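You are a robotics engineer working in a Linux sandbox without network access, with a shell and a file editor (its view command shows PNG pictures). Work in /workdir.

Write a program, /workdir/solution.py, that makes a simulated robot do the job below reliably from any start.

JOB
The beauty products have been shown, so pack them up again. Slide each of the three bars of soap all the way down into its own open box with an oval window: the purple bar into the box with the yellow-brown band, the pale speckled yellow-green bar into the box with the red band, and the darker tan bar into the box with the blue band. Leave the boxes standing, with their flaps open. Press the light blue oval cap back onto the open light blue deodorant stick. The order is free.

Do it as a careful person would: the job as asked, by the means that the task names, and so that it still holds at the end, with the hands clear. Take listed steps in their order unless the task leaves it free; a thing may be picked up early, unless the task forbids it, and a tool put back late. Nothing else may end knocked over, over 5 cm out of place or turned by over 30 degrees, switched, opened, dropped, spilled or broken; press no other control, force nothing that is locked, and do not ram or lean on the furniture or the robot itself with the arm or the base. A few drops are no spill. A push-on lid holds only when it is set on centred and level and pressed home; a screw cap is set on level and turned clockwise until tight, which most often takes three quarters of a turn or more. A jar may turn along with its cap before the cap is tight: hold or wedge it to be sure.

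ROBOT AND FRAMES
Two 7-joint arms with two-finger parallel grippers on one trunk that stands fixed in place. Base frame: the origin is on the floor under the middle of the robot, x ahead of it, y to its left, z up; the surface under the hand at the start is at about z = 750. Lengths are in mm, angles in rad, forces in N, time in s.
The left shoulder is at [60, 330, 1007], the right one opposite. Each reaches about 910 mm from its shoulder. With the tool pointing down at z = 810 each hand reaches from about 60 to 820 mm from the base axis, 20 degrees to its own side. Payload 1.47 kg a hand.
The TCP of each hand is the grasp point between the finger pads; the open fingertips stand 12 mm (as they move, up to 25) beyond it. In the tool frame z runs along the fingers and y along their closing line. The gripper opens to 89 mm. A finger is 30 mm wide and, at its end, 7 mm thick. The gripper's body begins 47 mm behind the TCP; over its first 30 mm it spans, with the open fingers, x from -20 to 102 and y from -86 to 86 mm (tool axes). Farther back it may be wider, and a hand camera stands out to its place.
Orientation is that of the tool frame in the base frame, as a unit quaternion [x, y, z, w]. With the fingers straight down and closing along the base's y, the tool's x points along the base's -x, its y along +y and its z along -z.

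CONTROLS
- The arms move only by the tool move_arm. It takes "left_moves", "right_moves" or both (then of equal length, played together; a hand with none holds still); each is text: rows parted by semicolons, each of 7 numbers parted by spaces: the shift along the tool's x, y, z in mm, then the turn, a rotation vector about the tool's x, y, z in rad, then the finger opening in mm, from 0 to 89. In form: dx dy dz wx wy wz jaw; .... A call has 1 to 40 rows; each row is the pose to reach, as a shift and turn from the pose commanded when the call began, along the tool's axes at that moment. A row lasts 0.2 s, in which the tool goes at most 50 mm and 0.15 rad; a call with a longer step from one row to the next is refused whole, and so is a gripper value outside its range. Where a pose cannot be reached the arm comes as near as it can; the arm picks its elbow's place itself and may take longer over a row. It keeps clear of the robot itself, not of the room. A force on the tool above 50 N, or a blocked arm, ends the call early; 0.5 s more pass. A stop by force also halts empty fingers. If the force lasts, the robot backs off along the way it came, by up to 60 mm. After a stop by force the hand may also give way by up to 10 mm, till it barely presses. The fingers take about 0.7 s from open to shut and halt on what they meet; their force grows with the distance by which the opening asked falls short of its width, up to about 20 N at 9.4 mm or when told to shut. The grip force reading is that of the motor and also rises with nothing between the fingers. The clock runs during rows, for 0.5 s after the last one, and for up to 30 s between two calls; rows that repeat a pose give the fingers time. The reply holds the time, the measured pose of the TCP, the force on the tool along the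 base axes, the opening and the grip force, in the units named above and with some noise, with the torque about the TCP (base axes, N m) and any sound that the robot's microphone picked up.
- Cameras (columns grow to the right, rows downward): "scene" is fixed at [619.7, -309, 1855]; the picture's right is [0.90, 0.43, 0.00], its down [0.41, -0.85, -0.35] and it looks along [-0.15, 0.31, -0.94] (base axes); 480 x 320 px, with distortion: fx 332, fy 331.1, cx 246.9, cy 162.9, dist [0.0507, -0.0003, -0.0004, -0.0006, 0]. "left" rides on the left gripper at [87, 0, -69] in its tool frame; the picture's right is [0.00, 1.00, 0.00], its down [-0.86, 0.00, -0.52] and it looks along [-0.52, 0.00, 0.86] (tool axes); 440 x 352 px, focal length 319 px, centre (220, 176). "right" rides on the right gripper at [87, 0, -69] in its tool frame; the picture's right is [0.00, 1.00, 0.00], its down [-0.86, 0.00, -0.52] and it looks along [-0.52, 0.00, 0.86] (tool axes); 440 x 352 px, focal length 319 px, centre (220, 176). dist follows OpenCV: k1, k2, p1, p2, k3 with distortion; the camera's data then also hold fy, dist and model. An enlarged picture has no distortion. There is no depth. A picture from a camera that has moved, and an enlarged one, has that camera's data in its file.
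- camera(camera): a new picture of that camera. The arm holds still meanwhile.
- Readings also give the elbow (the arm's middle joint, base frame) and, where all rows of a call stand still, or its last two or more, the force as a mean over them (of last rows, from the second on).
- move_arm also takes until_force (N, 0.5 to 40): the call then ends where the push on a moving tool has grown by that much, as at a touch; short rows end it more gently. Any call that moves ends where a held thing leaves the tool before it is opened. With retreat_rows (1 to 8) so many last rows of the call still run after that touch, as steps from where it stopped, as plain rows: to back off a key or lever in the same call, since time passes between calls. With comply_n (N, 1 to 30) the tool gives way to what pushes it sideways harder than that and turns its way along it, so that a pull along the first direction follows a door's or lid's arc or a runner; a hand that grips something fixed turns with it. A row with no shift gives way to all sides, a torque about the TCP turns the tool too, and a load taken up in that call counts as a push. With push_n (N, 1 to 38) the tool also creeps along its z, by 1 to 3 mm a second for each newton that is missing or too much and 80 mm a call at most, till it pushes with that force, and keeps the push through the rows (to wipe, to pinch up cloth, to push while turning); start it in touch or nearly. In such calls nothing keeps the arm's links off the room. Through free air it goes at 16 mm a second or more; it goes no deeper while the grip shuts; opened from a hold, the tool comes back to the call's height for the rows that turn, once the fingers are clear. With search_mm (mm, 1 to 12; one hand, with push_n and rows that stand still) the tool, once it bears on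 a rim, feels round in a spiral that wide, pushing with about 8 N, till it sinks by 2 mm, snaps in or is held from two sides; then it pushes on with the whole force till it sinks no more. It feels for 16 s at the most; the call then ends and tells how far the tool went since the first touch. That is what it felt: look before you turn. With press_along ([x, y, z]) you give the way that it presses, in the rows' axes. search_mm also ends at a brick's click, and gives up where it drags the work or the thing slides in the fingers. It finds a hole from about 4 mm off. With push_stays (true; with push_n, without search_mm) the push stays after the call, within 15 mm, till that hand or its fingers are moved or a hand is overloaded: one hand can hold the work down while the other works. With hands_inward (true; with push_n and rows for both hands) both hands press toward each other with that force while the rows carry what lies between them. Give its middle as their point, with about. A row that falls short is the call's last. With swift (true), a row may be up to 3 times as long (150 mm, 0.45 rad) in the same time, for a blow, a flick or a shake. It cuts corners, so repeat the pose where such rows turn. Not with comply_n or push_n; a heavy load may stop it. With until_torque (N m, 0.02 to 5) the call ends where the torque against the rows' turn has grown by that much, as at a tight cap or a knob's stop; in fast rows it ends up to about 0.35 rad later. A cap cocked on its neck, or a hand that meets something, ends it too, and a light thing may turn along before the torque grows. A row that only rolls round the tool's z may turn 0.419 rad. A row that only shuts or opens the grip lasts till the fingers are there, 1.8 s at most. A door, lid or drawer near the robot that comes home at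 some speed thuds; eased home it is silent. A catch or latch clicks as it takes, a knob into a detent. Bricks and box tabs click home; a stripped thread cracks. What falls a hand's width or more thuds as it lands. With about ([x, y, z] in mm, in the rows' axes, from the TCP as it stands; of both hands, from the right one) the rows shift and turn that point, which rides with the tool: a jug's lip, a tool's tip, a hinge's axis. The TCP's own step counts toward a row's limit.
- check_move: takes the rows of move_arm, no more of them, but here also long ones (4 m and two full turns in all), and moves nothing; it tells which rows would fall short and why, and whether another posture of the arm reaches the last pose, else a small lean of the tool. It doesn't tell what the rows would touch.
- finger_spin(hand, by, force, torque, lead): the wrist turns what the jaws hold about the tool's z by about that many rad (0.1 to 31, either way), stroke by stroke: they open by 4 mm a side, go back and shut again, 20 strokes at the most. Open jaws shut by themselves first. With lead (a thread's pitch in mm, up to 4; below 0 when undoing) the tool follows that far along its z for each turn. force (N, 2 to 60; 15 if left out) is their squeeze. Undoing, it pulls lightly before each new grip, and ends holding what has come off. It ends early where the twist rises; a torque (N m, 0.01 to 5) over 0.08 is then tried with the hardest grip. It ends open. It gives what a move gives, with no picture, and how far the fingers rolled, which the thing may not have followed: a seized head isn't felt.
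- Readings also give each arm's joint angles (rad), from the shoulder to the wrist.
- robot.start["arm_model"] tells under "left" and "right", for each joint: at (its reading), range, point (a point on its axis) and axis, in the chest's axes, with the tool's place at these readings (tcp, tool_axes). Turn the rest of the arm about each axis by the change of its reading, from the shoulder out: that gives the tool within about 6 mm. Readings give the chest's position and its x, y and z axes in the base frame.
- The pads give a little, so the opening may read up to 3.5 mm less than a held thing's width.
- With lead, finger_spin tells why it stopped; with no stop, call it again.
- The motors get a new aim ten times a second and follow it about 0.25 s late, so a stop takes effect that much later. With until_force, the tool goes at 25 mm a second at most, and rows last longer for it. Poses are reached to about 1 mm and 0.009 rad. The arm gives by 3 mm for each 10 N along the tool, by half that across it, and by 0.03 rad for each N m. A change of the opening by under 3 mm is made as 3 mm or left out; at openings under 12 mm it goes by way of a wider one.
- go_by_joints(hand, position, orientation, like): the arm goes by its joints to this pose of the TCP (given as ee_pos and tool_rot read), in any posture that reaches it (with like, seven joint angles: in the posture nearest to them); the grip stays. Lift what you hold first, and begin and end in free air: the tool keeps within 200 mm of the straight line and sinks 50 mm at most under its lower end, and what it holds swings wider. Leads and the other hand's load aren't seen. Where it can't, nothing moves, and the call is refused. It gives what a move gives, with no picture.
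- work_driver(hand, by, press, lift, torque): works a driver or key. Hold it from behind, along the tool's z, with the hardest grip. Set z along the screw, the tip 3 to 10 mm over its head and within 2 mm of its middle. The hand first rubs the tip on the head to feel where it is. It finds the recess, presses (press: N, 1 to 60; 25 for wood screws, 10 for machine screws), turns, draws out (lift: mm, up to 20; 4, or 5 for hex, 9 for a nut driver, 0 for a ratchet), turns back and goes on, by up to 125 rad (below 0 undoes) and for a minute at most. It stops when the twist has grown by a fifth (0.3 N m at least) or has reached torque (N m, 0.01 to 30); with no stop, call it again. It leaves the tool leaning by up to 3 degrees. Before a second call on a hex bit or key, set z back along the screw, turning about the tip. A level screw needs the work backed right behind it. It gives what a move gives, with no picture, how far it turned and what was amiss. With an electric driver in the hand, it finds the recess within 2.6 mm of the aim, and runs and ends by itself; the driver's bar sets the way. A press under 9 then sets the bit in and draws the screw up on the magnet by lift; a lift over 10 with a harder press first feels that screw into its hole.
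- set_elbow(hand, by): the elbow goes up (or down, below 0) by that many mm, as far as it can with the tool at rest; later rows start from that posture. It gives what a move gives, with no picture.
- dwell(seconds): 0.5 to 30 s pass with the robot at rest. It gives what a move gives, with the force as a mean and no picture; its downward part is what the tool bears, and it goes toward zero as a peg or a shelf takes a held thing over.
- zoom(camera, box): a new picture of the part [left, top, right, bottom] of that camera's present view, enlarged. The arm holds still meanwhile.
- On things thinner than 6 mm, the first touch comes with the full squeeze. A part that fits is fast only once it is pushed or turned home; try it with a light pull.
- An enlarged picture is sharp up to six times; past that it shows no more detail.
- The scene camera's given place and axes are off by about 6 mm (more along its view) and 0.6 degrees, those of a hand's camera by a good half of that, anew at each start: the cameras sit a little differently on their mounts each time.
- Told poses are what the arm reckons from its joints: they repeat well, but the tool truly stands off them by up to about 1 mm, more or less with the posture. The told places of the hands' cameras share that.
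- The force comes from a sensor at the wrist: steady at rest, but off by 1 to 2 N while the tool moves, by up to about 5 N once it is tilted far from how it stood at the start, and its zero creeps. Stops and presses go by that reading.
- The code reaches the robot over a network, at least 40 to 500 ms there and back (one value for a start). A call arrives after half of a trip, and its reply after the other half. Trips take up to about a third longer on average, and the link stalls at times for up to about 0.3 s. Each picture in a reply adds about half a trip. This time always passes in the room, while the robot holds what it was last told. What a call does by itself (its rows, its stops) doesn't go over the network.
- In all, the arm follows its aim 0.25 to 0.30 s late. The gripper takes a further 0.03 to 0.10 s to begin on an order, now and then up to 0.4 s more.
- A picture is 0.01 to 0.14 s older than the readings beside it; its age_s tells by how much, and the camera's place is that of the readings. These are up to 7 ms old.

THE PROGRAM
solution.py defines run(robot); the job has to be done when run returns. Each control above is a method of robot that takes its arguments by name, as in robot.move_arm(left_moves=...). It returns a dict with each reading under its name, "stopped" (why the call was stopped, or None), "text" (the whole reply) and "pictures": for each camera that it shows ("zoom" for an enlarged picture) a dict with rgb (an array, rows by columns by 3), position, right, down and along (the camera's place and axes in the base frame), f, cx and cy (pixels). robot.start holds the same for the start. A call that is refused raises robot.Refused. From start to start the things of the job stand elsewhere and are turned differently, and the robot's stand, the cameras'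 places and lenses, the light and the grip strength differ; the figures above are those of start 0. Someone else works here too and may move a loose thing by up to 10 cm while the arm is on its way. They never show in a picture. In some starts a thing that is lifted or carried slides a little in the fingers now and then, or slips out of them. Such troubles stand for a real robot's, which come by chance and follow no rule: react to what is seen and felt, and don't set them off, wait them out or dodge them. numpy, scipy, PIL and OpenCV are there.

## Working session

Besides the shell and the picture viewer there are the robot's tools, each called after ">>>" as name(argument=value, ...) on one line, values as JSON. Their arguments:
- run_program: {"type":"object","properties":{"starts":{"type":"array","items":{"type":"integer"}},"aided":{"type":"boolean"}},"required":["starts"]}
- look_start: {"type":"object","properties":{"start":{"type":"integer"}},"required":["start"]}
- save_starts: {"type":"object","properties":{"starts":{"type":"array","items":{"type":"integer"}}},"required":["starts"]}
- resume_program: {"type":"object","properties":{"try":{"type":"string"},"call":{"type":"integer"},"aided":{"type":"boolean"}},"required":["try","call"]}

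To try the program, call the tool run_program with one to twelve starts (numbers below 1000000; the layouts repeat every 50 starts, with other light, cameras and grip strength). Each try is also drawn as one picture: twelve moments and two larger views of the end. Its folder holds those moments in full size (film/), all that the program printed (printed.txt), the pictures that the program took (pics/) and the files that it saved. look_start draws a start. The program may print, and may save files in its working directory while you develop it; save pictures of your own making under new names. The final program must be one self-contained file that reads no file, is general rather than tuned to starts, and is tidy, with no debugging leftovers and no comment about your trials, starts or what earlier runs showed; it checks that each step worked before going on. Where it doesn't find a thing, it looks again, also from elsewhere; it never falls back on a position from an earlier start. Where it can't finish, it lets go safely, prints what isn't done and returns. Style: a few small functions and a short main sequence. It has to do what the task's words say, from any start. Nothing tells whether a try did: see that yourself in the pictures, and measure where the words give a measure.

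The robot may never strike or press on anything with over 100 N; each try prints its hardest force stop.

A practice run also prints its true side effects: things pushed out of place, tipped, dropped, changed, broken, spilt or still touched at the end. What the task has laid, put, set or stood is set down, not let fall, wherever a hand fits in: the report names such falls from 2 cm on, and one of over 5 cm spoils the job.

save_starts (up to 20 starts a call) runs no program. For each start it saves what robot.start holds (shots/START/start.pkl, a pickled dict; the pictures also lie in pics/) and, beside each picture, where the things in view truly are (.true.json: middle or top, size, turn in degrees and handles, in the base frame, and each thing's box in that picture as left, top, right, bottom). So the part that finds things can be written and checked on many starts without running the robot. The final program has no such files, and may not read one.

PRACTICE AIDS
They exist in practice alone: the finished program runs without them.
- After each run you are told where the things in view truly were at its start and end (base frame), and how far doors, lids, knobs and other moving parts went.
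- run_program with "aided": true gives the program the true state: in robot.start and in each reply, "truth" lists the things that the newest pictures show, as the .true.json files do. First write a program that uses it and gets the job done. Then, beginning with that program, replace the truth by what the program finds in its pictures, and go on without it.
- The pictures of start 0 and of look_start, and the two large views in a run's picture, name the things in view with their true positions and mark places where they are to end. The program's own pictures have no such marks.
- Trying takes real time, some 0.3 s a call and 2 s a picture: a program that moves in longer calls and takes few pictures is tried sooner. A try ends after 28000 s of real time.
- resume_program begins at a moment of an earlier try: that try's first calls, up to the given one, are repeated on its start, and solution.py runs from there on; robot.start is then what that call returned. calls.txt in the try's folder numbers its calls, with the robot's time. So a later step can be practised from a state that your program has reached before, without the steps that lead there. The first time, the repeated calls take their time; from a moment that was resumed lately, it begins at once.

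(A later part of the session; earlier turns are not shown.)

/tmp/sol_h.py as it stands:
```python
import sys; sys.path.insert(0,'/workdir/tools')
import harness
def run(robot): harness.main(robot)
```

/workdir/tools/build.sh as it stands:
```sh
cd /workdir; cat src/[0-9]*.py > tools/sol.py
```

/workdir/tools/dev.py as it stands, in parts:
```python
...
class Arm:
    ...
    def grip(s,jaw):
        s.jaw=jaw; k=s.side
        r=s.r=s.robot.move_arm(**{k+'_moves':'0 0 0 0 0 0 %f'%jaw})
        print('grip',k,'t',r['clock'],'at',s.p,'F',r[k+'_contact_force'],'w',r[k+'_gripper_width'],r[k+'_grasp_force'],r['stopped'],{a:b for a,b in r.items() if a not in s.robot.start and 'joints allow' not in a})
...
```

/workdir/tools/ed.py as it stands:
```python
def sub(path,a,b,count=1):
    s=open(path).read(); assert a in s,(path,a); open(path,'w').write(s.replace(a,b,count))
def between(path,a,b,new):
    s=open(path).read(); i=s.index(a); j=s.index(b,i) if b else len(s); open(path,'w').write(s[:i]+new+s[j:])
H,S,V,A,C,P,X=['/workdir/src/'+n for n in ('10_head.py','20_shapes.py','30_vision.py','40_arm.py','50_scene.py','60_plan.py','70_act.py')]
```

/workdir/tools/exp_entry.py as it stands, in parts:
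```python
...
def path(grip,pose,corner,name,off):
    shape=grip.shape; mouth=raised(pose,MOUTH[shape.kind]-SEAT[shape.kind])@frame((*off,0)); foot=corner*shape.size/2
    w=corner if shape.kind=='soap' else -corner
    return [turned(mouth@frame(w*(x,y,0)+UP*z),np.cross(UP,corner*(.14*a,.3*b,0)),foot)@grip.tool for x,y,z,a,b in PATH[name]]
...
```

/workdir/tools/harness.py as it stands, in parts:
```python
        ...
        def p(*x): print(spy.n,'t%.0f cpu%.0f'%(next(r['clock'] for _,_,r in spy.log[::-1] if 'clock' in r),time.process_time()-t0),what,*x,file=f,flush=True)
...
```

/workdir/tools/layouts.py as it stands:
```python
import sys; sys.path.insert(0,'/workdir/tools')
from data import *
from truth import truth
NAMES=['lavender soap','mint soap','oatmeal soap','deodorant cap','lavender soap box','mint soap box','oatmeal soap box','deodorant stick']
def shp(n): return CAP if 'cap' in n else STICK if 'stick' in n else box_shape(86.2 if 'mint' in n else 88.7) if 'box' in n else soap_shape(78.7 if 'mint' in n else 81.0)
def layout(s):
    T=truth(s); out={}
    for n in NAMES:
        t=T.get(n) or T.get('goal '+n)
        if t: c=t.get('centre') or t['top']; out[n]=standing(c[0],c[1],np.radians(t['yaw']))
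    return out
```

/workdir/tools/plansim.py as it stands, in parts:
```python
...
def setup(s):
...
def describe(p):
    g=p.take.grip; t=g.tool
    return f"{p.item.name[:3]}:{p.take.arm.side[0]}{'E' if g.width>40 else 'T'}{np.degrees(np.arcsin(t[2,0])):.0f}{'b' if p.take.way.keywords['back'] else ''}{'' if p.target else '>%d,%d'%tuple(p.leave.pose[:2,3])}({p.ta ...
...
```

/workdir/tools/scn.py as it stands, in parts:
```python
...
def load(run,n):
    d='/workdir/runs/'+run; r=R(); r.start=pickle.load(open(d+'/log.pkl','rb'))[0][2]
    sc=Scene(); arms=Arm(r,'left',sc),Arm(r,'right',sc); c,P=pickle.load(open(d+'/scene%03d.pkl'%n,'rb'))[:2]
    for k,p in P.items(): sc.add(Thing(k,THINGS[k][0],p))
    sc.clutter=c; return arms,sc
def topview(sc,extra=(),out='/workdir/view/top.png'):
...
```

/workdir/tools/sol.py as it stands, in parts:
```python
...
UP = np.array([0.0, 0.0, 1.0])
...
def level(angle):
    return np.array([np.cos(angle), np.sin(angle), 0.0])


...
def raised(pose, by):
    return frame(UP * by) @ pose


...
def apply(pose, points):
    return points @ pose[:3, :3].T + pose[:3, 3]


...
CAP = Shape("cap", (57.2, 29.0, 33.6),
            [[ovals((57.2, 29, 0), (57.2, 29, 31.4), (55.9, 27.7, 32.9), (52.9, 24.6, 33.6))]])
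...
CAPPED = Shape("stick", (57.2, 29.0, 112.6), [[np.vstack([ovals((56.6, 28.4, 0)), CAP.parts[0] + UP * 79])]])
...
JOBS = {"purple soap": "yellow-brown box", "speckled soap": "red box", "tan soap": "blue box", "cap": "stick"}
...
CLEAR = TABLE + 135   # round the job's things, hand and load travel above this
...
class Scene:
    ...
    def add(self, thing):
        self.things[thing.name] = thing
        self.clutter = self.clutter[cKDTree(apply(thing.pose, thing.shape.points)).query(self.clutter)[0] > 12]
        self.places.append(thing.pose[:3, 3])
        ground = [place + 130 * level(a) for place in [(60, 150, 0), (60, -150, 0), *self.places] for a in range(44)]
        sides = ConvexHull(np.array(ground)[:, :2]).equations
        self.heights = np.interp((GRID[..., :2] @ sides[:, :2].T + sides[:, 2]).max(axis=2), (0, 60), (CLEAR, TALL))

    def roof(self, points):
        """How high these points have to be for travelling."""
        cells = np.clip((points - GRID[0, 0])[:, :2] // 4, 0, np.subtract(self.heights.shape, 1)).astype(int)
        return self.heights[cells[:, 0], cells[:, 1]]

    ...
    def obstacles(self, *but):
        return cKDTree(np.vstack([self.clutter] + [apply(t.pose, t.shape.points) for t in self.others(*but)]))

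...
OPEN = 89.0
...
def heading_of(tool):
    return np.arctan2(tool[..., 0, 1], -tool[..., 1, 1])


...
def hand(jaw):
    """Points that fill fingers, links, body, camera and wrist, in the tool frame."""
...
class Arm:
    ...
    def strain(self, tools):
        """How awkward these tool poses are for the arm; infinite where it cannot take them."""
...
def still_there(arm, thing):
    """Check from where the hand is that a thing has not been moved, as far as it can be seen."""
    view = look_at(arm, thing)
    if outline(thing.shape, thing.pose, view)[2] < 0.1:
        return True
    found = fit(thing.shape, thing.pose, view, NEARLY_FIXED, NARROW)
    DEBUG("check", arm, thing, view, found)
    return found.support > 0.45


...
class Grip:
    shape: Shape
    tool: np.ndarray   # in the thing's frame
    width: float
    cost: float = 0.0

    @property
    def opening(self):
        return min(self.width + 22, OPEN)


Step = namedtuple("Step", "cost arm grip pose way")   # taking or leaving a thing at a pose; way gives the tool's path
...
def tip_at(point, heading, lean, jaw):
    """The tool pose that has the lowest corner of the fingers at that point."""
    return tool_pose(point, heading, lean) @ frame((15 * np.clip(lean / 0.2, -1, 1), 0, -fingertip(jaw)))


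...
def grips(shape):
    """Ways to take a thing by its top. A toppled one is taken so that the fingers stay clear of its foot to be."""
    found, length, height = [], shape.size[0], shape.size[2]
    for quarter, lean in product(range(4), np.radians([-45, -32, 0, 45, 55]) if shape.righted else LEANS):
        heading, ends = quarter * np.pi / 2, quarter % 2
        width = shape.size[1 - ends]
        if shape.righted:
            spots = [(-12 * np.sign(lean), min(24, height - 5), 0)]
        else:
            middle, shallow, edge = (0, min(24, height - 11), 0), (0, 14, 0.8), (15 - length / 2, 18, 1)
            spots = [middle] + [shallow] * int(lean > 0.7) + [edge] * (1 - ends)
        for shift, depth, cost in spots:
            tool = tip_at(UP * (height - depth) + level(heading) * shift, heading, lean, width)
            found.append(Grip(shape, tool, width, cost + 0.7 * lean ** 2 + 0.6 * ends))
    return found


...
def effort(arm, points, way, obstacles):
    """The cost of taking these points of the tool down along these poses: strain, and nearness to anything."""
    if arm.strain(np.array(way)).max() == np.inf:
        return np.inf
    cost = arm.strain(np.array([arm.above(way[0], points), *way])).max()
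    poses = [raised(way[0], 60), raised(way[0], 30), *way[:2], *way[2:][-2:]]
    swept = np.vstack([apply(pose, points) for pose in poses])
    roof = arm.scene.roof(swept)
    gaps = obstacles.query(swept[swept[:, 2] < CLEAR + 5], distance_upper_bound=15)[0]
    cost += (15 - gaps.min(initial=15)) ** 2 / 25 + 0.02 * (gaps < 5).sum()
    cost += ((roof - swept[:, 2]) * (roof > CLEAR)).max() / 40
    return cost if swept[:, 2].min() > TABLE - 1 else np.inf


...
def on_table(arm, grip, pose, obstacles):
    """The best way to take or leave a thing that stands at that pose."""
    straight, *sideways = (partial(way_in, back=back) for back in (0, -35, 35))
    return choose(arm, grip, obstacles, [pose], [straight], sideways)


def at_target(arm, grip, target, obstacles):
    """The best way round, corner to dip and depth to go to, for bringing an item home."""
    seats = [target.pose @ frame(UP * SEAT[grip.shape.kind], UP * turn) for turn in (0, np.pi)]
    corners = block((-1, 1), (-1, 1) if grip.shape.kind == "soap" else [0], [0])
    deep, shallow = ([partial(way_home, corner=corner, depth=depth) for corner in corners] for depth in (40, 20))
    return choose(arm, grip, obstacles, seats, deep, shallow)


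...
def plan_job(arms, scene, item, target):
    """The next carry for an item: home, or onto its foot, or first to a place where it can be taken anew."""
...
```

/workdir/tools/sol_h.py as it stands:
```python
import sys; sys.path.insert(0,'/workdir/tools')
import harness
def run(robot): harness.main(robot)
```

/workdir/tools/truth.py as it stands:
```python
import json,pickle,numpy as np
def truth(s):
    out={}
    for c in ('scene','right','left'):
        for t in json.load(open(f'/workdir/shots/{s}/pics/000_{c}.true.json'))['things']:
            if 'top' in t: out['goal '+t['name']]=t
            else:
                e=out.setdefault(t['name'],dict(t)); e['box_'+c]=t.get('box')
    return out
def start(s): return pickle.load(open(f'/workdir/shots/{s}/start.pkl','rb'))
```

View /workdir/view/a.png

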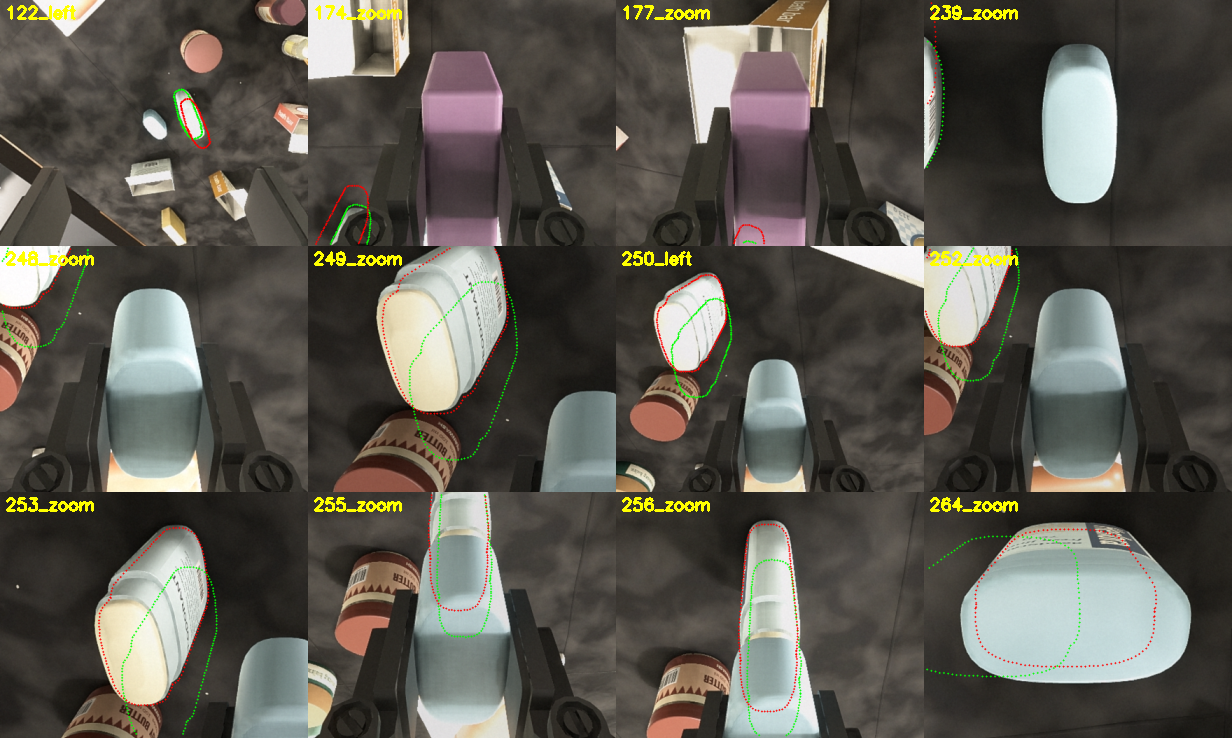

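```bash
cd /workdir; cp tools/sol_h.py solution.py; cat tools/summ.py | head -30
```

```text
"""python tools/summ.py 018 : compact summary of runs"""
import sys,glob,re,numpy as np
num=lambda s:np.array([float(x) for x in s.split()])
for d in sorted(glob.glob('/workdir/runs/%s*'%sys.argv[1])):
    out=[]; tints=[]; held=loc=None; ferr=[]; low=[]
    for l in open(d+'/dbg.txt'):
        w=l.split(); k=w[3] if len(w)>3 else ''; v=re.findall(r'\[([^\]]*)\]',l)
        try:
            if k=='tint': tints.append((w[4],w[-3],w[-1]))
            elif k=='found' and 'vs' in l:
                ferr.append(np.abs(num(v[-1])).max()); n={'purple':'lavender','speckled':'mint','tan':'oatmeal','yellow-brown':'lavender','red':'mint','blue':'oatmeal'}.get(w[4],'deodorant')
                if 'vs '+n not in l or ferr[-1]>4: out.append('WRONG(%s)'%' '.join(w[4:]))
            elif k=='plan': out.append('\n  %s %s'%(w[0],w[4]))
            elif k=='held':
                if 'vs' in l: held=num(v[-1])
                if float(w[4])<.8: out.append('held%s@%s'%(w[4],w[0]))
            elif k=='slid': out.append('slid@'+w[0]); held=num(v[-1]) if v else held
            elif k=='located' and v: loc=num(v[-1])
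            elif k in('locate','check'):
                s=float(w[w.index('seen')-1])
                if s<(.85 if k=='locate' else .6): out.append('%s%.2f@%s'%(k,s,w[0]))
            elif k=='inspect':
                s=float(w[w.index('seen')-1])
                if s<.85: low.append('%.2f@%s'%(s,w[0]))
            elif k=='inside': out.append('e%s in%.0f'%('' if held is None else np.round(held-np.r_[loc[:2],0],1),num(v[0])[0]))
            elif k=='press': out.append('p%s%s'%(np.round(num(v[0]),1) if v[0].strip() else '','snap' if 'snap' in l else ''))
            elif k=='refused': out.append('ref@'+w[0])
            elif k in('DROP','MOVED'): out.append(k+'@'+w[0])
            elif k=='SAY': out.append('!'+w[0])
        except Exception as e: out.append('?'+k)
```

>>> run_program(starts=[6032,6040], aided=true)

```text
start 6032: the program ran to its end; ended at 460 s after 228 calls; force stops 0; side effects: none; picture: runs/042_start6032/film.png
truly, at the start (base frame, mm): lavender soap middle [350.0, -257.0, 778.0], turned 104.0 degrees; lavender soap box top [542.0, -53.0, 752.0], turned -91.0 degrees; mint soap middle [418.0, -430.0, 778.0], turned 28.0 degrees; mint soap box top [758.0, 25.0, 752.0], turned 135.0 degrees; oatmeal soap middle [376.0, -71.0, 778.0], turned -97.0 degrees; oatmeal soap box top [440.0, 99.0, 752.0], turned -27.0 degrees; deodorant stick middle [593.0, 184.0, 802.0], turned 81.0 degrees; oatmeal soap box flap middle [454.0, 127.0, 823.0], turned to 160.0 degrees (shut 0.0, open 160.0); oatmeal soap box middle [440.0, 99.0, 783.0], turned -27.0 degrees; deodorant cap middle [520.0, 190.0, 767.0], turned -90.0 degrees; lavender soap box flap middle [573.0, -54.0, 823.0], turned to 160.0 degrees (shut 0.0, open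 160.0); lavender soap box middle [542.0, -53.0, 783.0], turned -91.0 degrees; perfume vial middle [571.0, -257.0, 758.0], turned -93.0 degrees; perfume sample box flap middle [573.0, -311.0, 759.0], turned to 0.0 degrees (shut 0.0, open 160.0); body butter jar lid middle [667.0, 260.0, 808.0], turned -76.0 degrees; perfume cap middle [615.0, -259.0, 758.0], turned -93.0 degrees
truly, at the end (base frame, mm): lavender soap middle [538.0, -53.0, 780.0], turned 90.0 degrees; mint soap middle [758.0, 25.0, 780.0], turned 135.0 degrees; mint soap box top [759.0, 24.0, 752.0], turned 135.0 degrees; oatmeal soap middle [439.0, 99.0, 780.0], turned -26.0 degrees; oatmeal soap box top [439.0, 100.0, 752.0], turned -26.0 degrees; deodorant stick middle [594.0, 184.0, 802.0], turned 81.0 degrees
truly, parts that move: oatmeal soap box flap turns from 0 (shut) to 160 (open) degrees: 160 at the start, 160 to 160 on the way, 160 at the end; lavender soap box flap turns from 0 (shut) to 160 (open) degrees: 160 at the start, 160 to 160 on the way, 160 at the end; perfume sample box flap turns from 0 (shut) to 160 (open) degrees: 0 at the start, 0 to 0 on the way, 0 at the end; yellow cage lid turns from 0 (shut) to 105 (open) degrees: -0 at the start, -0 to -0 on the way, -0 at the end; mint soap box flap turns from 0 (shut) to 160 (open) degrees: 160 at the start, 159.9 to 160 on the way, 159.9 at the end; face oil box flap turns from 0 (shut) to 160 (open) degrees: -0 at the start, -0 to -0 on the way, -0 at the end; mirror head turns from 0 (shut) to 35 (open) degrees: 0 at the start, 0 to 0 on the way, 0 at the end; face sponge box flap turns from 0 (shut) to 160 (open) degrees: -0 at the start, -0 to -0 on the way, -0 at the end
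ok ok ok ok cpu 75

start 6040: the program ran to its end; ended at 725 s after 426 calls; force stops 0; side effects: none; picture: runs/042_start6040/film.png
truly, at the start (base frame, mm): lavender soap middle [289.0, -180.0, 778.0], turned 88.0 degrees; lavender soap box top [518.0, 95.0, 752.0], turned 151.0 degrees; mint soap middle [430.0, -224.0, 778.0], turned 90.0 degrees; mint soap box top [782.0, 47.0, 752.0], turned 132.0 degrees; oatmeal soap middle [429.0, 284.0, 778.0], turned -110.0 degrees; oatmeal soap box top [567.0, 236.0, 752.0], turned 90.0 degrees; deodorant stick middle [716.0, -37.0, 802.0], turned 19.0 degrees; oatmeal soap box flap middle [536.0, 236.0, 823.0], turned to 160.0 degrees (shut 0.0, open 160.0); deodorant cap middle [520.0, 240.0, 767.0], turned -90.0 degrees; oatmeal soap box middle [567.0, 236.0, 783.0], turned 90.0 degrees; lavender soap box flap middle [503.0, 68.0, 823.0], turned to 160.0 degrees (shut 0.0, open 160.0); body butter jar lid middle [667.0, 310.0, 808.0], turned -76.0 degrees; perfume vial middle [571.0, -207.0, 758.0], turned -93.0 degrees; lavender soap box middle [518.0, 95.0, 783.0], turned 151.0 degrees; perfume sample box flap middle [573.0, -261.0, 759.0], turned to 0.0 degrees (shut 0.0, open 160.0); perfume cap middle [615.0, -209.0, 758.0], turned -93.0 degrees
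truly, at the end (base frame, mm): lavender soap middle [520.0, 97.0, 780.0], turned -29.0 degrees; lavender soap box top [518.0, 97.0, 752.0], turned 152.0 degrees; mint soap middle [782.0, 48.0, 780.0], turned 132.0 degrees; oatmeal soap middle [568.0, 236.0, 780.0], turned 90.0 degrees; deodorant stick middle [717.0, -37.0, 802.0], turned 19.0 degrees
truly, parts that move: oatmeal soap box flap turns from 0 (shut) to 160 (open) degrees: 160 at the start, 160 to 160 on the way, 160 at the end; lavender soap box flap turns from 0 (shut) to 160 (open) degrees: 160 at the start, 160 to 160 on the way, 160 at the end; perfume sample box flap turns from 0 (shut) to 160 (open) degrees: 0 at the start, 0 to 0 on the way, 0 at the end; yellow cage lid turns from 0 (shut) to 105 (open) degrees: -0 at the start, -0 to -0 on the way, -0 at the end; yellow cage hook turns from 0 (shut) to 80 (open) degrees: -0 at the start, -0 to -0 on the way, -0 at the end; mint soap box flap turns from 0 (shut) to 160 (open) degrees: 160 at the start, 160 to 160 on the way, 160 at the end; face sponge box flap turns from 0 (shut) to 160 (open) degrees: -0 at the start, -0 to -0 on the way, -0 at the end; face oil box flap turns from 0 (shut) to 160 (open) degrees: -0 at the start, -0 to -0 on the way, -0 at the end
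140 the blue box is not where it was
ok ok ok ok cpu 166
```

```bash
cd /workdir; python tools/summ.py 042_start6032 | cut -c1-220; python tools/summ.py 042_start6040 | cut -c1-220; grep -n -E "^1(2[5-9]|3[0-9]|40) " runs/042_start6040/dbg.txt | cut -c1-200; ls runs/042_start6040/d1[34]*; tail -32 runs/042_start6032/calls.txt | head -14; echo; grep -c . runs/041_start6032/calls.txt; diff <(cut -d' ' -f4 runs/041_start6032/calls.txt) <(cut -d' ' -f4 runs/042_start6032/calls.txt)
```

```text
042_start6032 t452 ferr 1.1 .51/.85 -.16/.93 .16/.87 .01/1.0 .31/1.0 -.06/1.0  low 0.78@32 0.79@53 
 97 tan:lT0(0.0+0.0) e[0.2 0.7 -1. ] in1 p[-0.2] 
 127 pur:lT15(0.0+0.1) e[0.3 -0.8 0.2] in-0 p[0.] 
 158 spe:rE30(0.5+0.5) e[-0.5 -0.3 1.2] in-0 p[-0.2] 
 194 cap:lE15(6.9+0.3) held0.67@206 slid@209 e[-1.7 -0.5 -1.2] in0 psnap p[0.7]
042_start6040 t716 ferr 1.9 .13/.85 .59/.91 -.17/.89 .29/1.0 .02/1.01 -.05/1.0 .13/.85 .6/.88 -.16/.9  low 0.70@36 0.65@92 0.67@96 0.63@100 0.64@104 0.45@109 0.41@114 0.72@172 
 114 tan:lT0(0.1+0.2) e[-0.9 -0.3 -0.2] in0 locate0.57@139 !140 p[0.2] 
 252 spe:lT30(0.1+0.1) e[-0.4 -0.8 -0.6] in0 p[-0.2] 
 284 pur:lE15(0.8+0.5) e[0. -0.4 -0.6] in1 p[0.] 
 390 cap:lE45b(1.4+0.6) held0.59@399 ref@401 e[0. 0.6 -2.5] in1 psnap p[0.3]
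62:129 t205 cpu53 held 0.93 [ 0.02 -0.02 -0.22  0.   -0.42  0.  ] belief  vs oatmeal soap [-0.5 -0.3 -0.3] dyaw 0.2 tilt 0
63:130 t205 cpu53 locate l blue box 0.96 seen 1.00 [ 0.34 -0.51 -1.   -0.07  0.08  0.12]  vs oatmeal soap box [ 0.7  0.6 -0.4] dyaw 0.2 tilt 0
64:130 t205 cpu53 located  vs oatmeal soap box [0.9 0.3 0.6] dyaw 0.2 tilt 0
65:132 t207 cpu53 held 0.86 [-0.3   0.01 -0.27  0.03  0.06  0.04] belief  vs oatmeal soap [ 0.  -0.  -0.2] dyaw 0.1 tilt 19
66:133 t207 cpu53 check l blue box 0.91 seen 0.64 [ 0.19  0.25 -0.07  0.01  0.   -0.17]  vs oatmeal soap box [0.7 0.5 0.6] dyaw 0.0 tilt 0
67:135 t219 cpu53 inside [0.5] None  [-0.1, -0.1, -1.0] [0.2, 0.2, 0.4]
68:139 t222 cpu53 locate l blue box 0.57 seen 0.94 [-0.69 -2.29 -1.32  0.09  0.13  1.26]  vs oatmeal soap box [ 1.2  0.7 -0.7] dyaw 1.5 tilt 0
69:140 t222 cpu54 SAY the blue box is not where it was
runs/042_start6040/d130_locate.jpg
runs/042_start6040/d132_held.jpg
runs/042_start6040/d133_check.jpg
runs/042_start6040/d139_locate.jpg
197 402.9 s go_by_joints
198 404.6 s go_by_joints
199 406.4 s go_by_joints
200 408.2 s go_by_joints
201 408.5 s zoom
202 410.2 s move_arm
203 410.6 s zoom
204 413.8 s move_arm
205 415.8 s move_arm
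206 416.2 s zoom
207 418.6 s move_arm
208 420.6 s move_arm
209 420.9 s zoom
210 421.4 s zoom

232
49d48
< go_by_joints
92a92
> go_by_joints
211,214d210
< camera
< move_arm
< zoom
< zoom
223d218
< go_by_joints
232a228
> camera
```

```bash
cd /workdir; cat tools/plansim.py | head -50; cat tools/scn.py | head -30; ls runs/042_start6032/*.pkl
```

```text
"""Offline: plan all layouts with true poses and true clutter boxes."""
import sys,time; sys.path.insert(0,'/workdir/tools')
from layouts import *
from truth import start
import sol
MY=dict(zip(NAMES,['purple soap','speckled soap','tan soap','cap','yellow-brown box','red box','blue box','stick']))
EXTRA={(2,'mint soap box'):None,(5,'deodorant cap'):(470,240),(20,'deodorant cap'):(729,159),(34,'deodorant cap'):(726,156),(35,'deodorant cap'):(728,158),(43,'deodorant cap'):(470,340)}
class R: pass
def setup(s):
    r=R(); r.start=start(s); sc=Scene(); arms=Arm(r,'left',sc),Arm(r,'right',sc); L=layout(s)
    for (k,n),p in EXTRA.items():
        if k==s and p: L[n]=standing(*p,-np.pi/2)
    for n,p in L.items(): sc.add(Thing(MY[n],THINGS[MY[n]][0],p))
    pts=[]
    for n,t in truth(s).items():
        if 'soap' not in n and 'deod' not in n and 'centre' in t and 'size' in t and 'foot_top_z' in t:
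            a,b,_=t['size']; pts.append(apply(standing(*t['centre'][:2],np.radians(t.get('yaw',0)),0),filling(block((-a/2,a/2),(-b/2,b/2),t['foot_top_z']),8)))
    sc.clutter=np.vstack(pts)
    return arms,sc
def describe(p):
    g=p.take.grip; t=g.tool
    return f"{p.item.name[:3]}:{p.take.arm.side[0]}{'E' if g.width>40 else 'T'}{np.degrees(np.arcsin(t[2,0])):.0f}{'b' if p.take.way.keywords['back'] else ''}{'' if p.target else '>%d,%d'%tuple(p.leave.pose[:2,3])}({p.take.cost:.1f}+{p.leave.cost:.1f})"
def plans(s):
    arms,sc=setup(s); todo={a:b for a,b in JOBS.items() if a in sc.things and b in sc.things}; out=[]
    while todo and len(out)<9:
        p=min((plan_job(arms,sc,sc.things[a],sc.things[b]) for a,b in todo.items()),key=lambda p:p.cost)
        if p.cost==np.inf: print(s,'STUCK',todo); break
        out.append((p,))
        if p.target:
            del todo[p.item.name]; del sc.things[p.item.name]
            if p.item.name=='cap': p.target.shape=CAPPED
            q=plan_push(arms,sc,p.item.shape,p.target); out[-1]=(p,q.cost)
        else: p.item.pose=p.leave.pose
    return out
if __name__=='__main__':
    for s in eval(sys.argv[1]):
        t=time.time(); P=plans(s); print(s,' '.join(describe(p[0])+('p%.1f'%p[1] if p[1:] else '') for p in P),'%.0fs'%(time.time()-t),flush=True)
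"""load(run, n): arms and scene as they were at a plan"""
import sys; sys.path.insert(0,'/workdir/tools')
import pickle
from sol import *
class R: pass
def load(run,n):
    d='/workdir/runs/'+run; r=R(); r.start=pickle.load(open(d+'/log.pkl','rb'))[0][2]
    sc=Scene(); arms=Arm(r,'left',sc),Arm(r,'right',sc); c,P=pickle.load(open(d+'/scene%03d.pkl'%n,'rb'))[:2]
    for k,p in P.items(): sc.add(Thing(k,THINGS[k][0],p))
    sc.clutter=c; return arms,sc
def topview(sc,extra=(),out='/workdir/view/top.png'):
    im=np.zeros((1000,1600,3),np.uint8); im[:]=cv2.resize(((sc.heights-CLEAR)/175*60).astype(np.uint8),(1600,1000))[...,None]*0
    def put(P,col=None):
        for x,y,z in P[np.argsort(P[:,2])]:
            cv2.circle(im,(int(800-y),int(1080-x)),2,col or (int(255-(z-750)*2),int((z-750)*2),0),-1)
    put(sc.clutter)
    for t in sc.things.values(): put(apply(t.pose,t.shape.points),(0,200,255))
    for P in extra: put(P,(0,0,255))
    cv2.imwrite(out,cv2.resize(im,None,fx=.6,fy=.6,interpolation=cv2.INTER_AREA))
runs/042_start6032/log.pkl
runs/042_start6032/scene097.pkl
runs/042_start6032/scene127.pkl
runs/042_start6032/scene158.pkl
runs/042_start6032/scene194.pkl
```

View /workdir/runs/042_start6040/d139_locate.jpg

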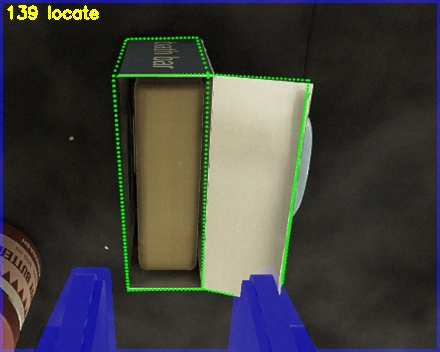

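```bash
cd /workdir; cat > /tmp/pl.py <<'EOF'
import sys; sys.path.insert(0,'/workdir/tools')
from scn import *
arms,sc=load('042_start6032',194)
L=pickle.load(open('/workdir/runs/042_start6032/scene097.pkl','rb'))[1]
for n in JOBS: sc.places.append(L[n][:3,3])
sc.add(sc.things['cap'])
item,target=sc.things['cap'],sc.things['stick']
around,beside=sc.obstacles(item),sc.obstacles(item,target)
rows=[]
for arm,g in product(arms,grips(CAP)):
    t=on_table(arm,g,item.pose,around); v=at_target(arm,g,target,beside)
    if t.cost<12:
        way=t.way(g,item.pose); pts=np.vstack([hand(g.opening)])
        sw=np.vstack([apply(p,pts) for p in [*way,raised(way[0],30),raised(way[0],60)]]); roof=sc.roof(sw)
        d=around.query(sw)[0]
        rows.append((t.cost,arm.side[0],'E' if g.width>40 else 'T','head %.0f lean %.0f'%(np.degrees(heading_of(way[-1])),np.degrees(np.arcsin(g.tool[2,0]))),'gc %.1f'%g.cost,'back',t.way.keywords['back'],'gap %.0f'%d.min(),sw[d.argmin()].round(),'roof %.1f'%(((roof-sw[:,2])*(roof>CLEAR)).max()/40),'give %.1f'%v.cost))
for r in sorted(rows,key=lambda r:r[0])[:22]: print('%.1f'%r[0],*r[1:])
topview(sc)
EOF
python /tmp/pl.py
```

```text
6.2 r E head -180 lean 0 gc 0.6 back 0 gap 4 [500. 124. 829.] roof -0.0 give inf
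6.9 l E head 0 lean 15 gc 0.6 back 0 gap 2 [497. 124. 829.] roof -0.0 give 0.3
6.9 r E head 0 lean 15 gc 0.6 back 0 gap 2 [497. 124. 829.] roof -0.0 give 1.0
7.4 l T head -90 lean 0 gc 1.0 back -35 gap 2 [586. 184. 857.] roof -0.0 give 0.7
7.5 l T head -90 lean 0 gc 0.0 back -35 gap 2 [586. 205. 856.] roof -0.0 give 0.2
7.8 l T head 90 lean 0 gc 0.0 back -35 gap 2 [468. 135. 836.] roof -0.0 give 0.2
7.8 r T head 90 lean 0 gc 0.0 back -35 gap 2 [468. 135. 836.] roof -0.0 give inf
8.0 r T head 90 lean 30 gc 0.2 back 0 gap 2 [492. 125. 827.] roof -0.0 give 0.2
8.0 l T head 90 lean 0 gc 1.0 back 35 gap 2 [586. 205. 850.] roof -0.0 give 0.7
8.1 r T head 90 lean 15 gc 1.0 back 0 gap 2 [586. 176. 850.] roof -0.0 give 0.8
8.3 r T head 90 lean 15 gc 0.0 back -35 gap 1 [453. 144. 835.] roof -0.0 give 0.5
8.3 r T head 90 lean 30 gc 1.2 back 0 gap 2 [468. 136. 828.] roof -0.0 give 0.7
8.4 l T head 90 lean 15 gc 1.0 back 0 gap 2 [586. 176. 850.] roof -0.0 give 0.7
8.4 l T head 90 lean 30 gc 0.2 back 0 gap 2 [492. 125. 827.] roof -0.0 give 0.5
8.5 l T head 90 lean 15 gc 0.0 back -35 gap 1 [453. 144. 835.] roof -0.0 give 0.2
8.6 l T head -90 lean 15 gc 0.0 back 0 gap 1 [586. 177. 849.] roof 0.6 give 0.2
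8.7 l T head 90 lean 30 gc 1.2 back 0 gap 2 [468. 136. 828.] roof -0.0 give 1.0
8.8 l E head 0 lean 30 gc 0.8 back 35 gap 1 [481. 124. 818.] roof -0.0 give 0.4
8.9 r E head 0 lean 30 gc 0.8 back 35 gap 1 [481. 124. 818.] roof -0.0 give 0.6
9.0 l E head 0 lean 0 gc 0.6 back 0 gap 1 [585. 172. 854.] roof -0.0 give 0.3
9.2 r E head 0 lean 0 gc 0.6 back -35 gap 1 [480. 125. 823.] roof -0.0 give inf
9.7 r T head 90 lean 0 gc 1.0 back 0 gap 0 [586. 183. 850.] roof -0.0 give inf
```

View /workdir/view/top.png

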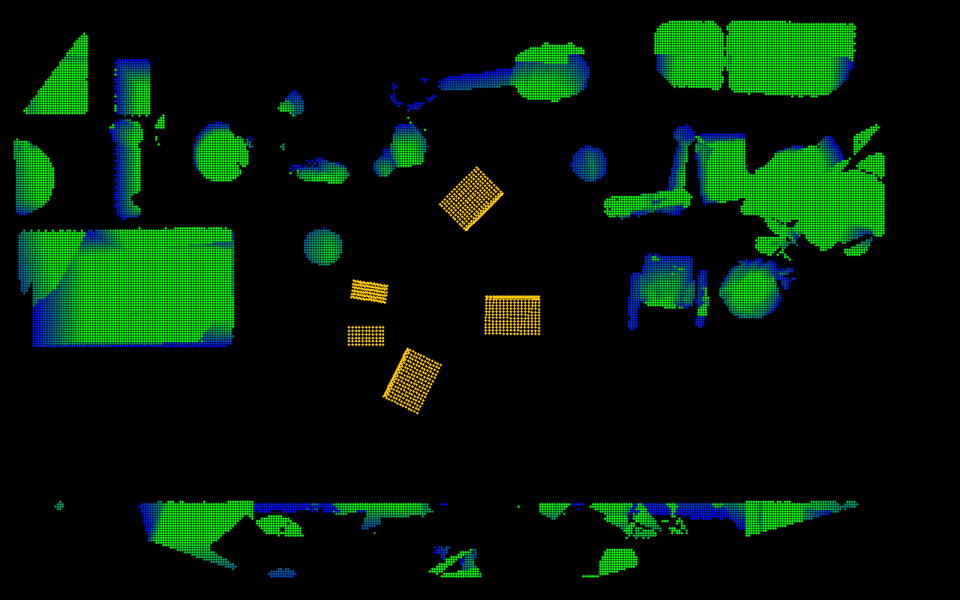

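```bash
cd /workdir; grep -h -o -E "plan [a-z]{3}:[^ ]*\(([3-9]|[1-9][0-9])\.[0-9]\+[0-9.]*\)|plan [a-z]{3}:[^ ]*\([0-9.]*\+([3-9]|[1-9][0-9])\.[0-9]\)" -H runs/0{28,30,35,39,40,42}*/dbg.txt 2>/dev/null | head -0; for d in runs/0{28,30,35,39,40,42}*; do grep -o -E "plan [a-z]{3}:[^ ]*\((([3-9]|[1-9][0-9])\.[0-9]\+[0-9.]*|[0-9.]*\+([3-9]|[1-9][0-9])\.[0-9])\)" $d/dbg.txt | sed "s|^|$(basename $d) |"; done; (time python tools/plansim.py "range(0,50,2)" > /tmp/ps_a.txt) 2>&1 | grep real & python tools/plansim.py "range(1,50,2)" > /tmp/ps_b.txt; wait; sort -n /tmp/ps_a.txt /tmp/ps_b.txt > /tmp/ps_old.txt; grep -E "\(([2-9]|[1-9][0-9])\.|\+([2-9]|[1-9][0-9])\.|p([3-9]|[1-9][0-9])\.|STUCK" /tmp/ps_old.txt
```

```text
028_start2002 plan cap:rT15(1.0+5.2)
028_start2018 plan spe:lT62(0.9+9.8)
028_start2018 plan spe:lT55(0.8+9.0)
028_start2020 plan pur:lT30(5.3+0.3)
028_start2032 plan cap:lE15(5.9+0.3)
028_start2034 plan spe:lT62>744,132(19.5+1.4)
028_start2034 plan spe:lE30(0.4+6.7)
028_start2037 plan cap:lE45(0.7+3.5)
030_start2112 plan cap:lT62(1.4+8.5)
030_start2168 plan spe:lT55(0.9+7.4)
035_start4011 plan spe:rT15>552,-108(6.5+0.0)
035_start4014 plan pur:rT45(0.4+21.3)
035_start4014 plan pur:lT45(1.0+21.7)
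035_start4016 plan tan:rT0(0.1+6.2)
039_start5027 plan cap:lT55(0.8+8.8)
039_start5027 plan cap:lT55(0.4+13.2)
039_start5027 plan cap:lT55(1.3+8.8)
042_start6032 plan cap:lE15(6.9+0.3)
Still running in the background as job /tmp/bash_jobs.1000/b5aa342ee1ea (pid 9644).
```

```bash
cd /workdir; tail -n +19 /tmp/bash_jobs.1000/b5aa342ee1ea/stdout; cat /tmp/bash_jobs.1000/b5aa342ee1ea/stderr | tail -5; wc -l /tmp/ps_old.txt
```

```text
real	11m15.910s
2 tan:lT0(0.0+0.1)p0.4 pur:rT15(0.0+0.1)p0.9 cap:rT15(0.9+7.1)p1.1 17s
12 pur:rT0(0.0+0.0)p0.6 spe:lT0(0.1+0.0)p0.2 tan:lT0(0.0+0.1)p0.7 cap:lE62(0.8+6.3)p2.8 30s
18 pur:rT0(0.0+0.1)p0.5 tan:lT0(0.1+0.1)p0.2 cap:lT30(0.5+0.4)p1.3 spe:lT55(1.3+7.8)p3.9 23s
20 cap:lT0(0.5+0.5)p0.8 tan:rT45>696,84(1.1+0.8) tan:lT15(0.0+0.1)p0.9 spe:lE45>648,84(1.1+0.9) spe:lT0(0.1+0.2)p0.3 pur:lT30(4.9+0.8)p0.5 51s
25 pur:lT0(0.0+0.0)p0.4 tan:lT0(0.2+0.0)p0.5 spe:lT30(0.1+0.1)p0.4 cap:lT0(0.1+3.0)p0.5 35s
27 tan:lT0(0.0+0.0)p0.5 pur:rT15(0.0+0.0)p0.3 spe:rT30(0.6+0.2)p1.0 cap:lT0>456,-60(0.1+0.0) cap:lT55(0.3+5.4)p2.7 23s
32 tan:lT0(0.0+0.0)p0.1 pur:lT15(0.0+0.1)p0.4 spe:rE30(0.5+0.5)p1.1 cap:lT45(6.0+1.2)p0.5 28s
34 pur:lT30(0.3+0.3)p0.6 tan:lE30(0.5+0.5)p0.6 cap:lE30(0.4+1.1)p1.2 spe:lT62>456,324(12.0+1.1) spe:lE30(0.5+0.4)p2.4 26s
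37 pur:lT0(0.0+0.0)p0.6 spe:rT0(0.1+0.0)p0.3 tan:rT30(0.1+0.1)p1.1 cap:lE45(0.7+3.5)p2.2 19s
49 tan:lT0(0.0+0.0)p0.3 spe:rT0(0.0+0.2)p0.3 pur:rT0(0.2+0.1)p0.1 cap:lE15b(3.3+0.3)p0.6 22s
50 /tmp/ps_old.txt
```

```bash
cd /workdir; cat > tools/tight.py <<'EOF'
"""Offline: for the plans of some layouts, true clearance (negative = overlap) and the parts of the cost."""
import sys; sys.path.insert(0,'/workdir/tools')
from plansim import *
def parts(step,obst,sc):
    g=step.grip; way=step.way(g,step.pose); pts=hand(g.opening)
    poses=[raised(way[0],60),raised(way[0],30)]+list(way)
    sw=np.vstack([apply(p,pts) for p in poses]); roof=sc.roof(sw); d=obst.query(sw,distance_upper_bound=40)[0]
    return 'c%.1f gap%.0f n%d roof%.1f str%.1f'%(step.cost,min(d.min(),40),(d<5).sum(),((roof-sw[:,2])*(roof>CLEAR)).max()/40,step.arm.strain(np.array(way)).max())
for s in eval(sys.argv[1]):
    arms,sc=setup(s); todo={a:b for a,b in JOBS.items() if a in sc.things and b in sc.things}; k=0
    while todo and k<9:
        k+=1; p=min((plan_job(arms,sc,sc.things[a],sc.things[b]) for a,b in todo.items()),key=lambda p:p.cost)
        if max(p.take.cost,p.leave.cost)>1.8: print(s,describe(p),'open%d'%p.take.grip.opening,'take:',parts(p.take,sc.obstacles(p.item),sc),'| leave:',parts(p.leave,sc.obstacles(p.item,p.target),sc),flush=True)
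        if p.target:
            del todo[p.item.name]; del sc.things[p.item.name]
            if p.item.name=='cap': p.target.shape=CAPPED
        else: p.item.pose=p.leave.pose
EOF
python tools/tight.py "[2,12,18,20,25]" > /tmp/t1.txt & python tools/tight.py "[27,32,34,37,49]" > /tmp/t2.txt; wait; cat /tmp/t1.txt /tmp/t2.txt
```

```text
2 cap:rT15(0.9+7.1) open51 take: c0.9 gap12 n0 roof-0.0 str0.0 | leave: c7.1 gap26 n0 roof-0.0 str0.4
12 cap:lE62(0.8+6.3) open79 take: c0.8 gap40 n0 roof0.0 str0.1 | leave: c6.3 gap40 n0 roof5.0 str0.6
18 spe:lT55(1.3+7.8) open47 take: c1.3 gap40 n0 roof-0.0 str0.5 | leave: c7.8 gap3 n7 roof-0.0 str0.5
20 pur:lT30(4.9+0.8) open47 take: c4.9 gap5 n1 roof-0.0 str0.1 | leave: c0.8 gap40 n0 roof-0.0 str0.2
25 cap:lT0(0.1+3.0) open51 take: c0.1 gap40 n0 roof-0.0 str0.1 | leave: c3.0 gap12 n0 roof-0.0 str0.0
27 cap:lT55(0.3+5.4) open51 take: c0.3 gap40 n0 roof-0.0 str0.0 | leave: c5.4 gap40 n0 roof4.6 str0.5
32 cap:lT45(6.0+1.2) open51 take: c6.0 gap14 n0 roof5.0 str0.3 | leave: c1.2 gap40 n0 roof-0.0 str0.5
34 spe:lT62>456,324(12.0+1.1) open47 take: c12.0 gap1 n40 roof1.7 str0.6 | leave: c1.1 gap25 n0 roof-0.0 str0.2
37 cap:lE45(0.7+3.5) open79 take: c0.7 gap40 n0 roof-0.0 str0.2 | leave: c3.5 gap40 n0 roof2.6 str0.3
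49 cap:lE15b(3.3+0.3) open79 take: c3.3 gap7 n0 roof-0.0 str0.0 | leave: c0.3 gap40 n0 roof-0.0 str0.0
```

```bash
cd /workdir; cat > /tmp/pl2.py <<'EOF'
import sys,glob,re,time; sys.path.insert(0,'/workdir/tools')
from scn import *
from harness import describe
def parts(step,obst,sc):
    g=step.grip; way=step.way(g,step.pose); pts=hand(g.opening)
    poses=[raised(way[0],60),raised(way[0],30)]+list(way)
    sw=np.vstack([apply(p,pts) for p in poses]); roof=sc.roof(sw); d=obst.query(sw,distance_upper_bound=40)[0]
    return 'c%.1f gap%.0f n%d @%s roof%.1f str%.1f'%(step.cost,min(d.min(),40),(d<5).sum(),sw[d.argmin()].round().astype(int) if d.min()<10 else '',((roof-sw[:,2])*(roof>CLEAR)).max()/40,step.arm.strain(np.array(way)).max())
cases=[('042_start6032','cap'),('028_start2032','cap'),('028_start2018','speckled soap'),('028_start2020','purple soap'),('028_start2034','speckled soap'),('042_start6040','cap'),('040_start5049','cap'),('035_start4011','speckled soap')]
for run,name in cases[int(sys.argv[1])::2]:
    ns=[int(l.split()[0]) for l in open('/workdir/runs/%s/dbg.txt'%run) if ' plan %s:'%name[:3] in l]
    arms,sc=load(run,ns[0]); first=pickle.load(open(sorted(glob.glob('/workdir/runs/%s/scene*.pkl'%run))[0],'rb'))[1]
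    sc.places+=[p[:3,3] for p in first.values()]; c=sc.clutter; sc.add(sc.things[name]); sc.clutter=c
    t=time.time(); item,target=sc.things[name],sc.things[JOBS[name]]; p=plan_job(arms,sc,item,target)
    print(run,describe(p),'open%d'%p.take.grip.opening,'take:',parts(p.take,sc.obstacles(p.item),sc),'| leave:',parts(p.leave,sc.obstacles(p.item,p.target),sc),'%.0fs'%(time.time()-t),flush=True)
EOF
echo OLD; python /tmp/pl2.py 0 > /tmp/t1.txt & python /tmp/pl2.py 1 > /tmp/t2.txt; wait; cat /tmp/t1.txt /tmp/t2.txt
cat > /tmp/e3.py <<'EOF'
import sys; sys.path.insert(0,'/workdir/tools')
from ed import *
sub(P,'''    cost: float = 0.0

    @property
    def opening(self):
        return min(self.width + 22, OPEN)
''','''    cost: float = 0.0
    play: float = 22.0   # how much wider than the thing the fingers open

    @property
    def opening(self):
        return min(self.width + self.play, OPEN)
''')
between(P,'        if shape.righted:\n            spots','    return found','''        if shape.righted:
            spots = [(-12 * np.sign(lean), min(24, height - 5), 0, 22)]
        else:
            middle, snug, edge = (0, min(24, height - 11), 0, 22), (0, 14, 1, 11), (15 - length / 2, 18, 1, 22)
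            spots = [middle, snug] + [edge] * (1 - ends)
        for shift, depth, cost, play in spots:
            tool = tip_at(UP * (height - depth) + level(heading) * shift, heading, lean, width)
            found.append(Grip(shape, tool, width, cost + 0.7 * lean ** 2 + 0.6 * ends, play))
''')
sub(P,'0.02 * (gaps < 5).sum()','np.sqrt((gaps < 5).sum())')
EOF
python /tmp/e3.py; sh tools/build.sh; echo NEW; python /tmp/pl2.py 0 > /tmp/t1.txt & python /tmp/pl2.py 1 > /tmp/t2.txt; wait; cat /tmp/t1.txt /tmp/t2.txt
```

```text
OLD
042_start6032 cap:lE15(6.9+0.3) open79 take: c6.9 gap2 n7 @[497 124 829] roof-0.0 str0.0 | leave: c0.3 gap24 n0 @ roof-0.0 str0.0 3s
028_start2018 spe:lT0>408,-108(0.0+0.0) open47 take: c0.0 gap34 n0 @ roof-0.0 str0.0 | leave: c0.0 gap40 n0 @ roof-0.0 str0.0 3s
028_start2034 spe:lT62>744,132(19.5+1.4) open47 take: c19.5 gap0 n382 @[648 668 834] roof1.7 str0.6 | leave: c1.4 gap17 n0 @ roof-0.0 str0.5 3s
040_start5049 cap:lE15b(2.8+0.3) open79 take: c2.8 gap8 n0 @[440 136 841] roof-0.0 str0.0 | leave: c0.3 gap40 n0 @ roof-0.0 str0.0 2s
028_start2032 cap:lE15(5.9+0.3) open79 take: c5.9 gap3 n5 @[494 126 835] roof-0.0 str0.0 | leave: c0.3 gap24 n0 @ roof-0.0 str0.0 3s
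028_start2020 pur:lT30(5.3+0.3) open47 take: c5.3 gap4 n1 @[790 473 836] roof-0.0 str0.3 | leave: c0.3 gap40 n0 @ roof-0.0 str0.2 3s
042_start6040 cap:lE45b(1.4+0.6) open79 take: c1.4 gap12 n0 @ roof-0.0 str0.1 | leave: c0.6 gap16 n0 @ roof-0.0 str0.1 2s
035_start4011 spe:rT15>552,-108(6.5+0.0) open47 take: c6.5 gap3 n3 @[ 293 -287  876] roof-0.0 str0.4 | leave: c0.0 gap40 n0 @ roof-0.0 str0.0 5s
NEW
042_start6032 cap:lE15(4.4+0.8) open68 take: c4.4 gap6 n0 @[497 115 834] roof-0.0 str0.0 | leave: c0.8 gap28 n0 @ roof-0.0 str0.0 4s
028_start2018 spe:lT0>408,-108(0.0+0.0) open47 take: c0.0 gap34 n0 @ roof-0.0 str0.0 | leave: c0.0 gap40 n0 @ roof-0.0 str0.0 3s
028_start2034 spe:lT62>744,132(31.4+1.4) open47 take: c31.4 gap0 n382 @[648 668 834] roof1.7 str0.6 | leave: c1.4 gap17 n0 @ roof-0.0 str0.5 3s
040_start5049 cap:lE15b(2.8+0.3) open79 take: c2.8 gap8 n0 @[440 136 841] roof-0.0 str0.0 | leave: c0.3 gap40 n0 @ roof-0.0 str0.0 2s
028_start2032 cap:lE0(4.8+0.8) open68 take: c4.8 gap5 n0 @[598 198 860] roof-0.0 str0.0 | leave: c0.8 gap36 n0 @ roof-0.0 str0.0 2s
028_start2020 pur:lT30(1.6+0.8) open36 take: c1.6 gap12 n0 @ roof-0.0 str0.3 | leave: c0.8 gap40 n0 @ roof-0.0 str0.2 3s
042_start6040 cap:lE45b(1.4+0.6) open79 take: c1.4 gap12 n0 @ roof-0.0 str0.1 | leave: c0.6 gap16 n0 @ roof-0.0 str0.1 2s
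035_start4011 spe:rT0>504,-156(2.6+0.6) open36 take: c2.6 gap8 n0 @[ 270 -404  882] roof-0.0 str0.3 | leave: c0.6 gap40 n0 @ roof-0.0 str0.1 5s
```

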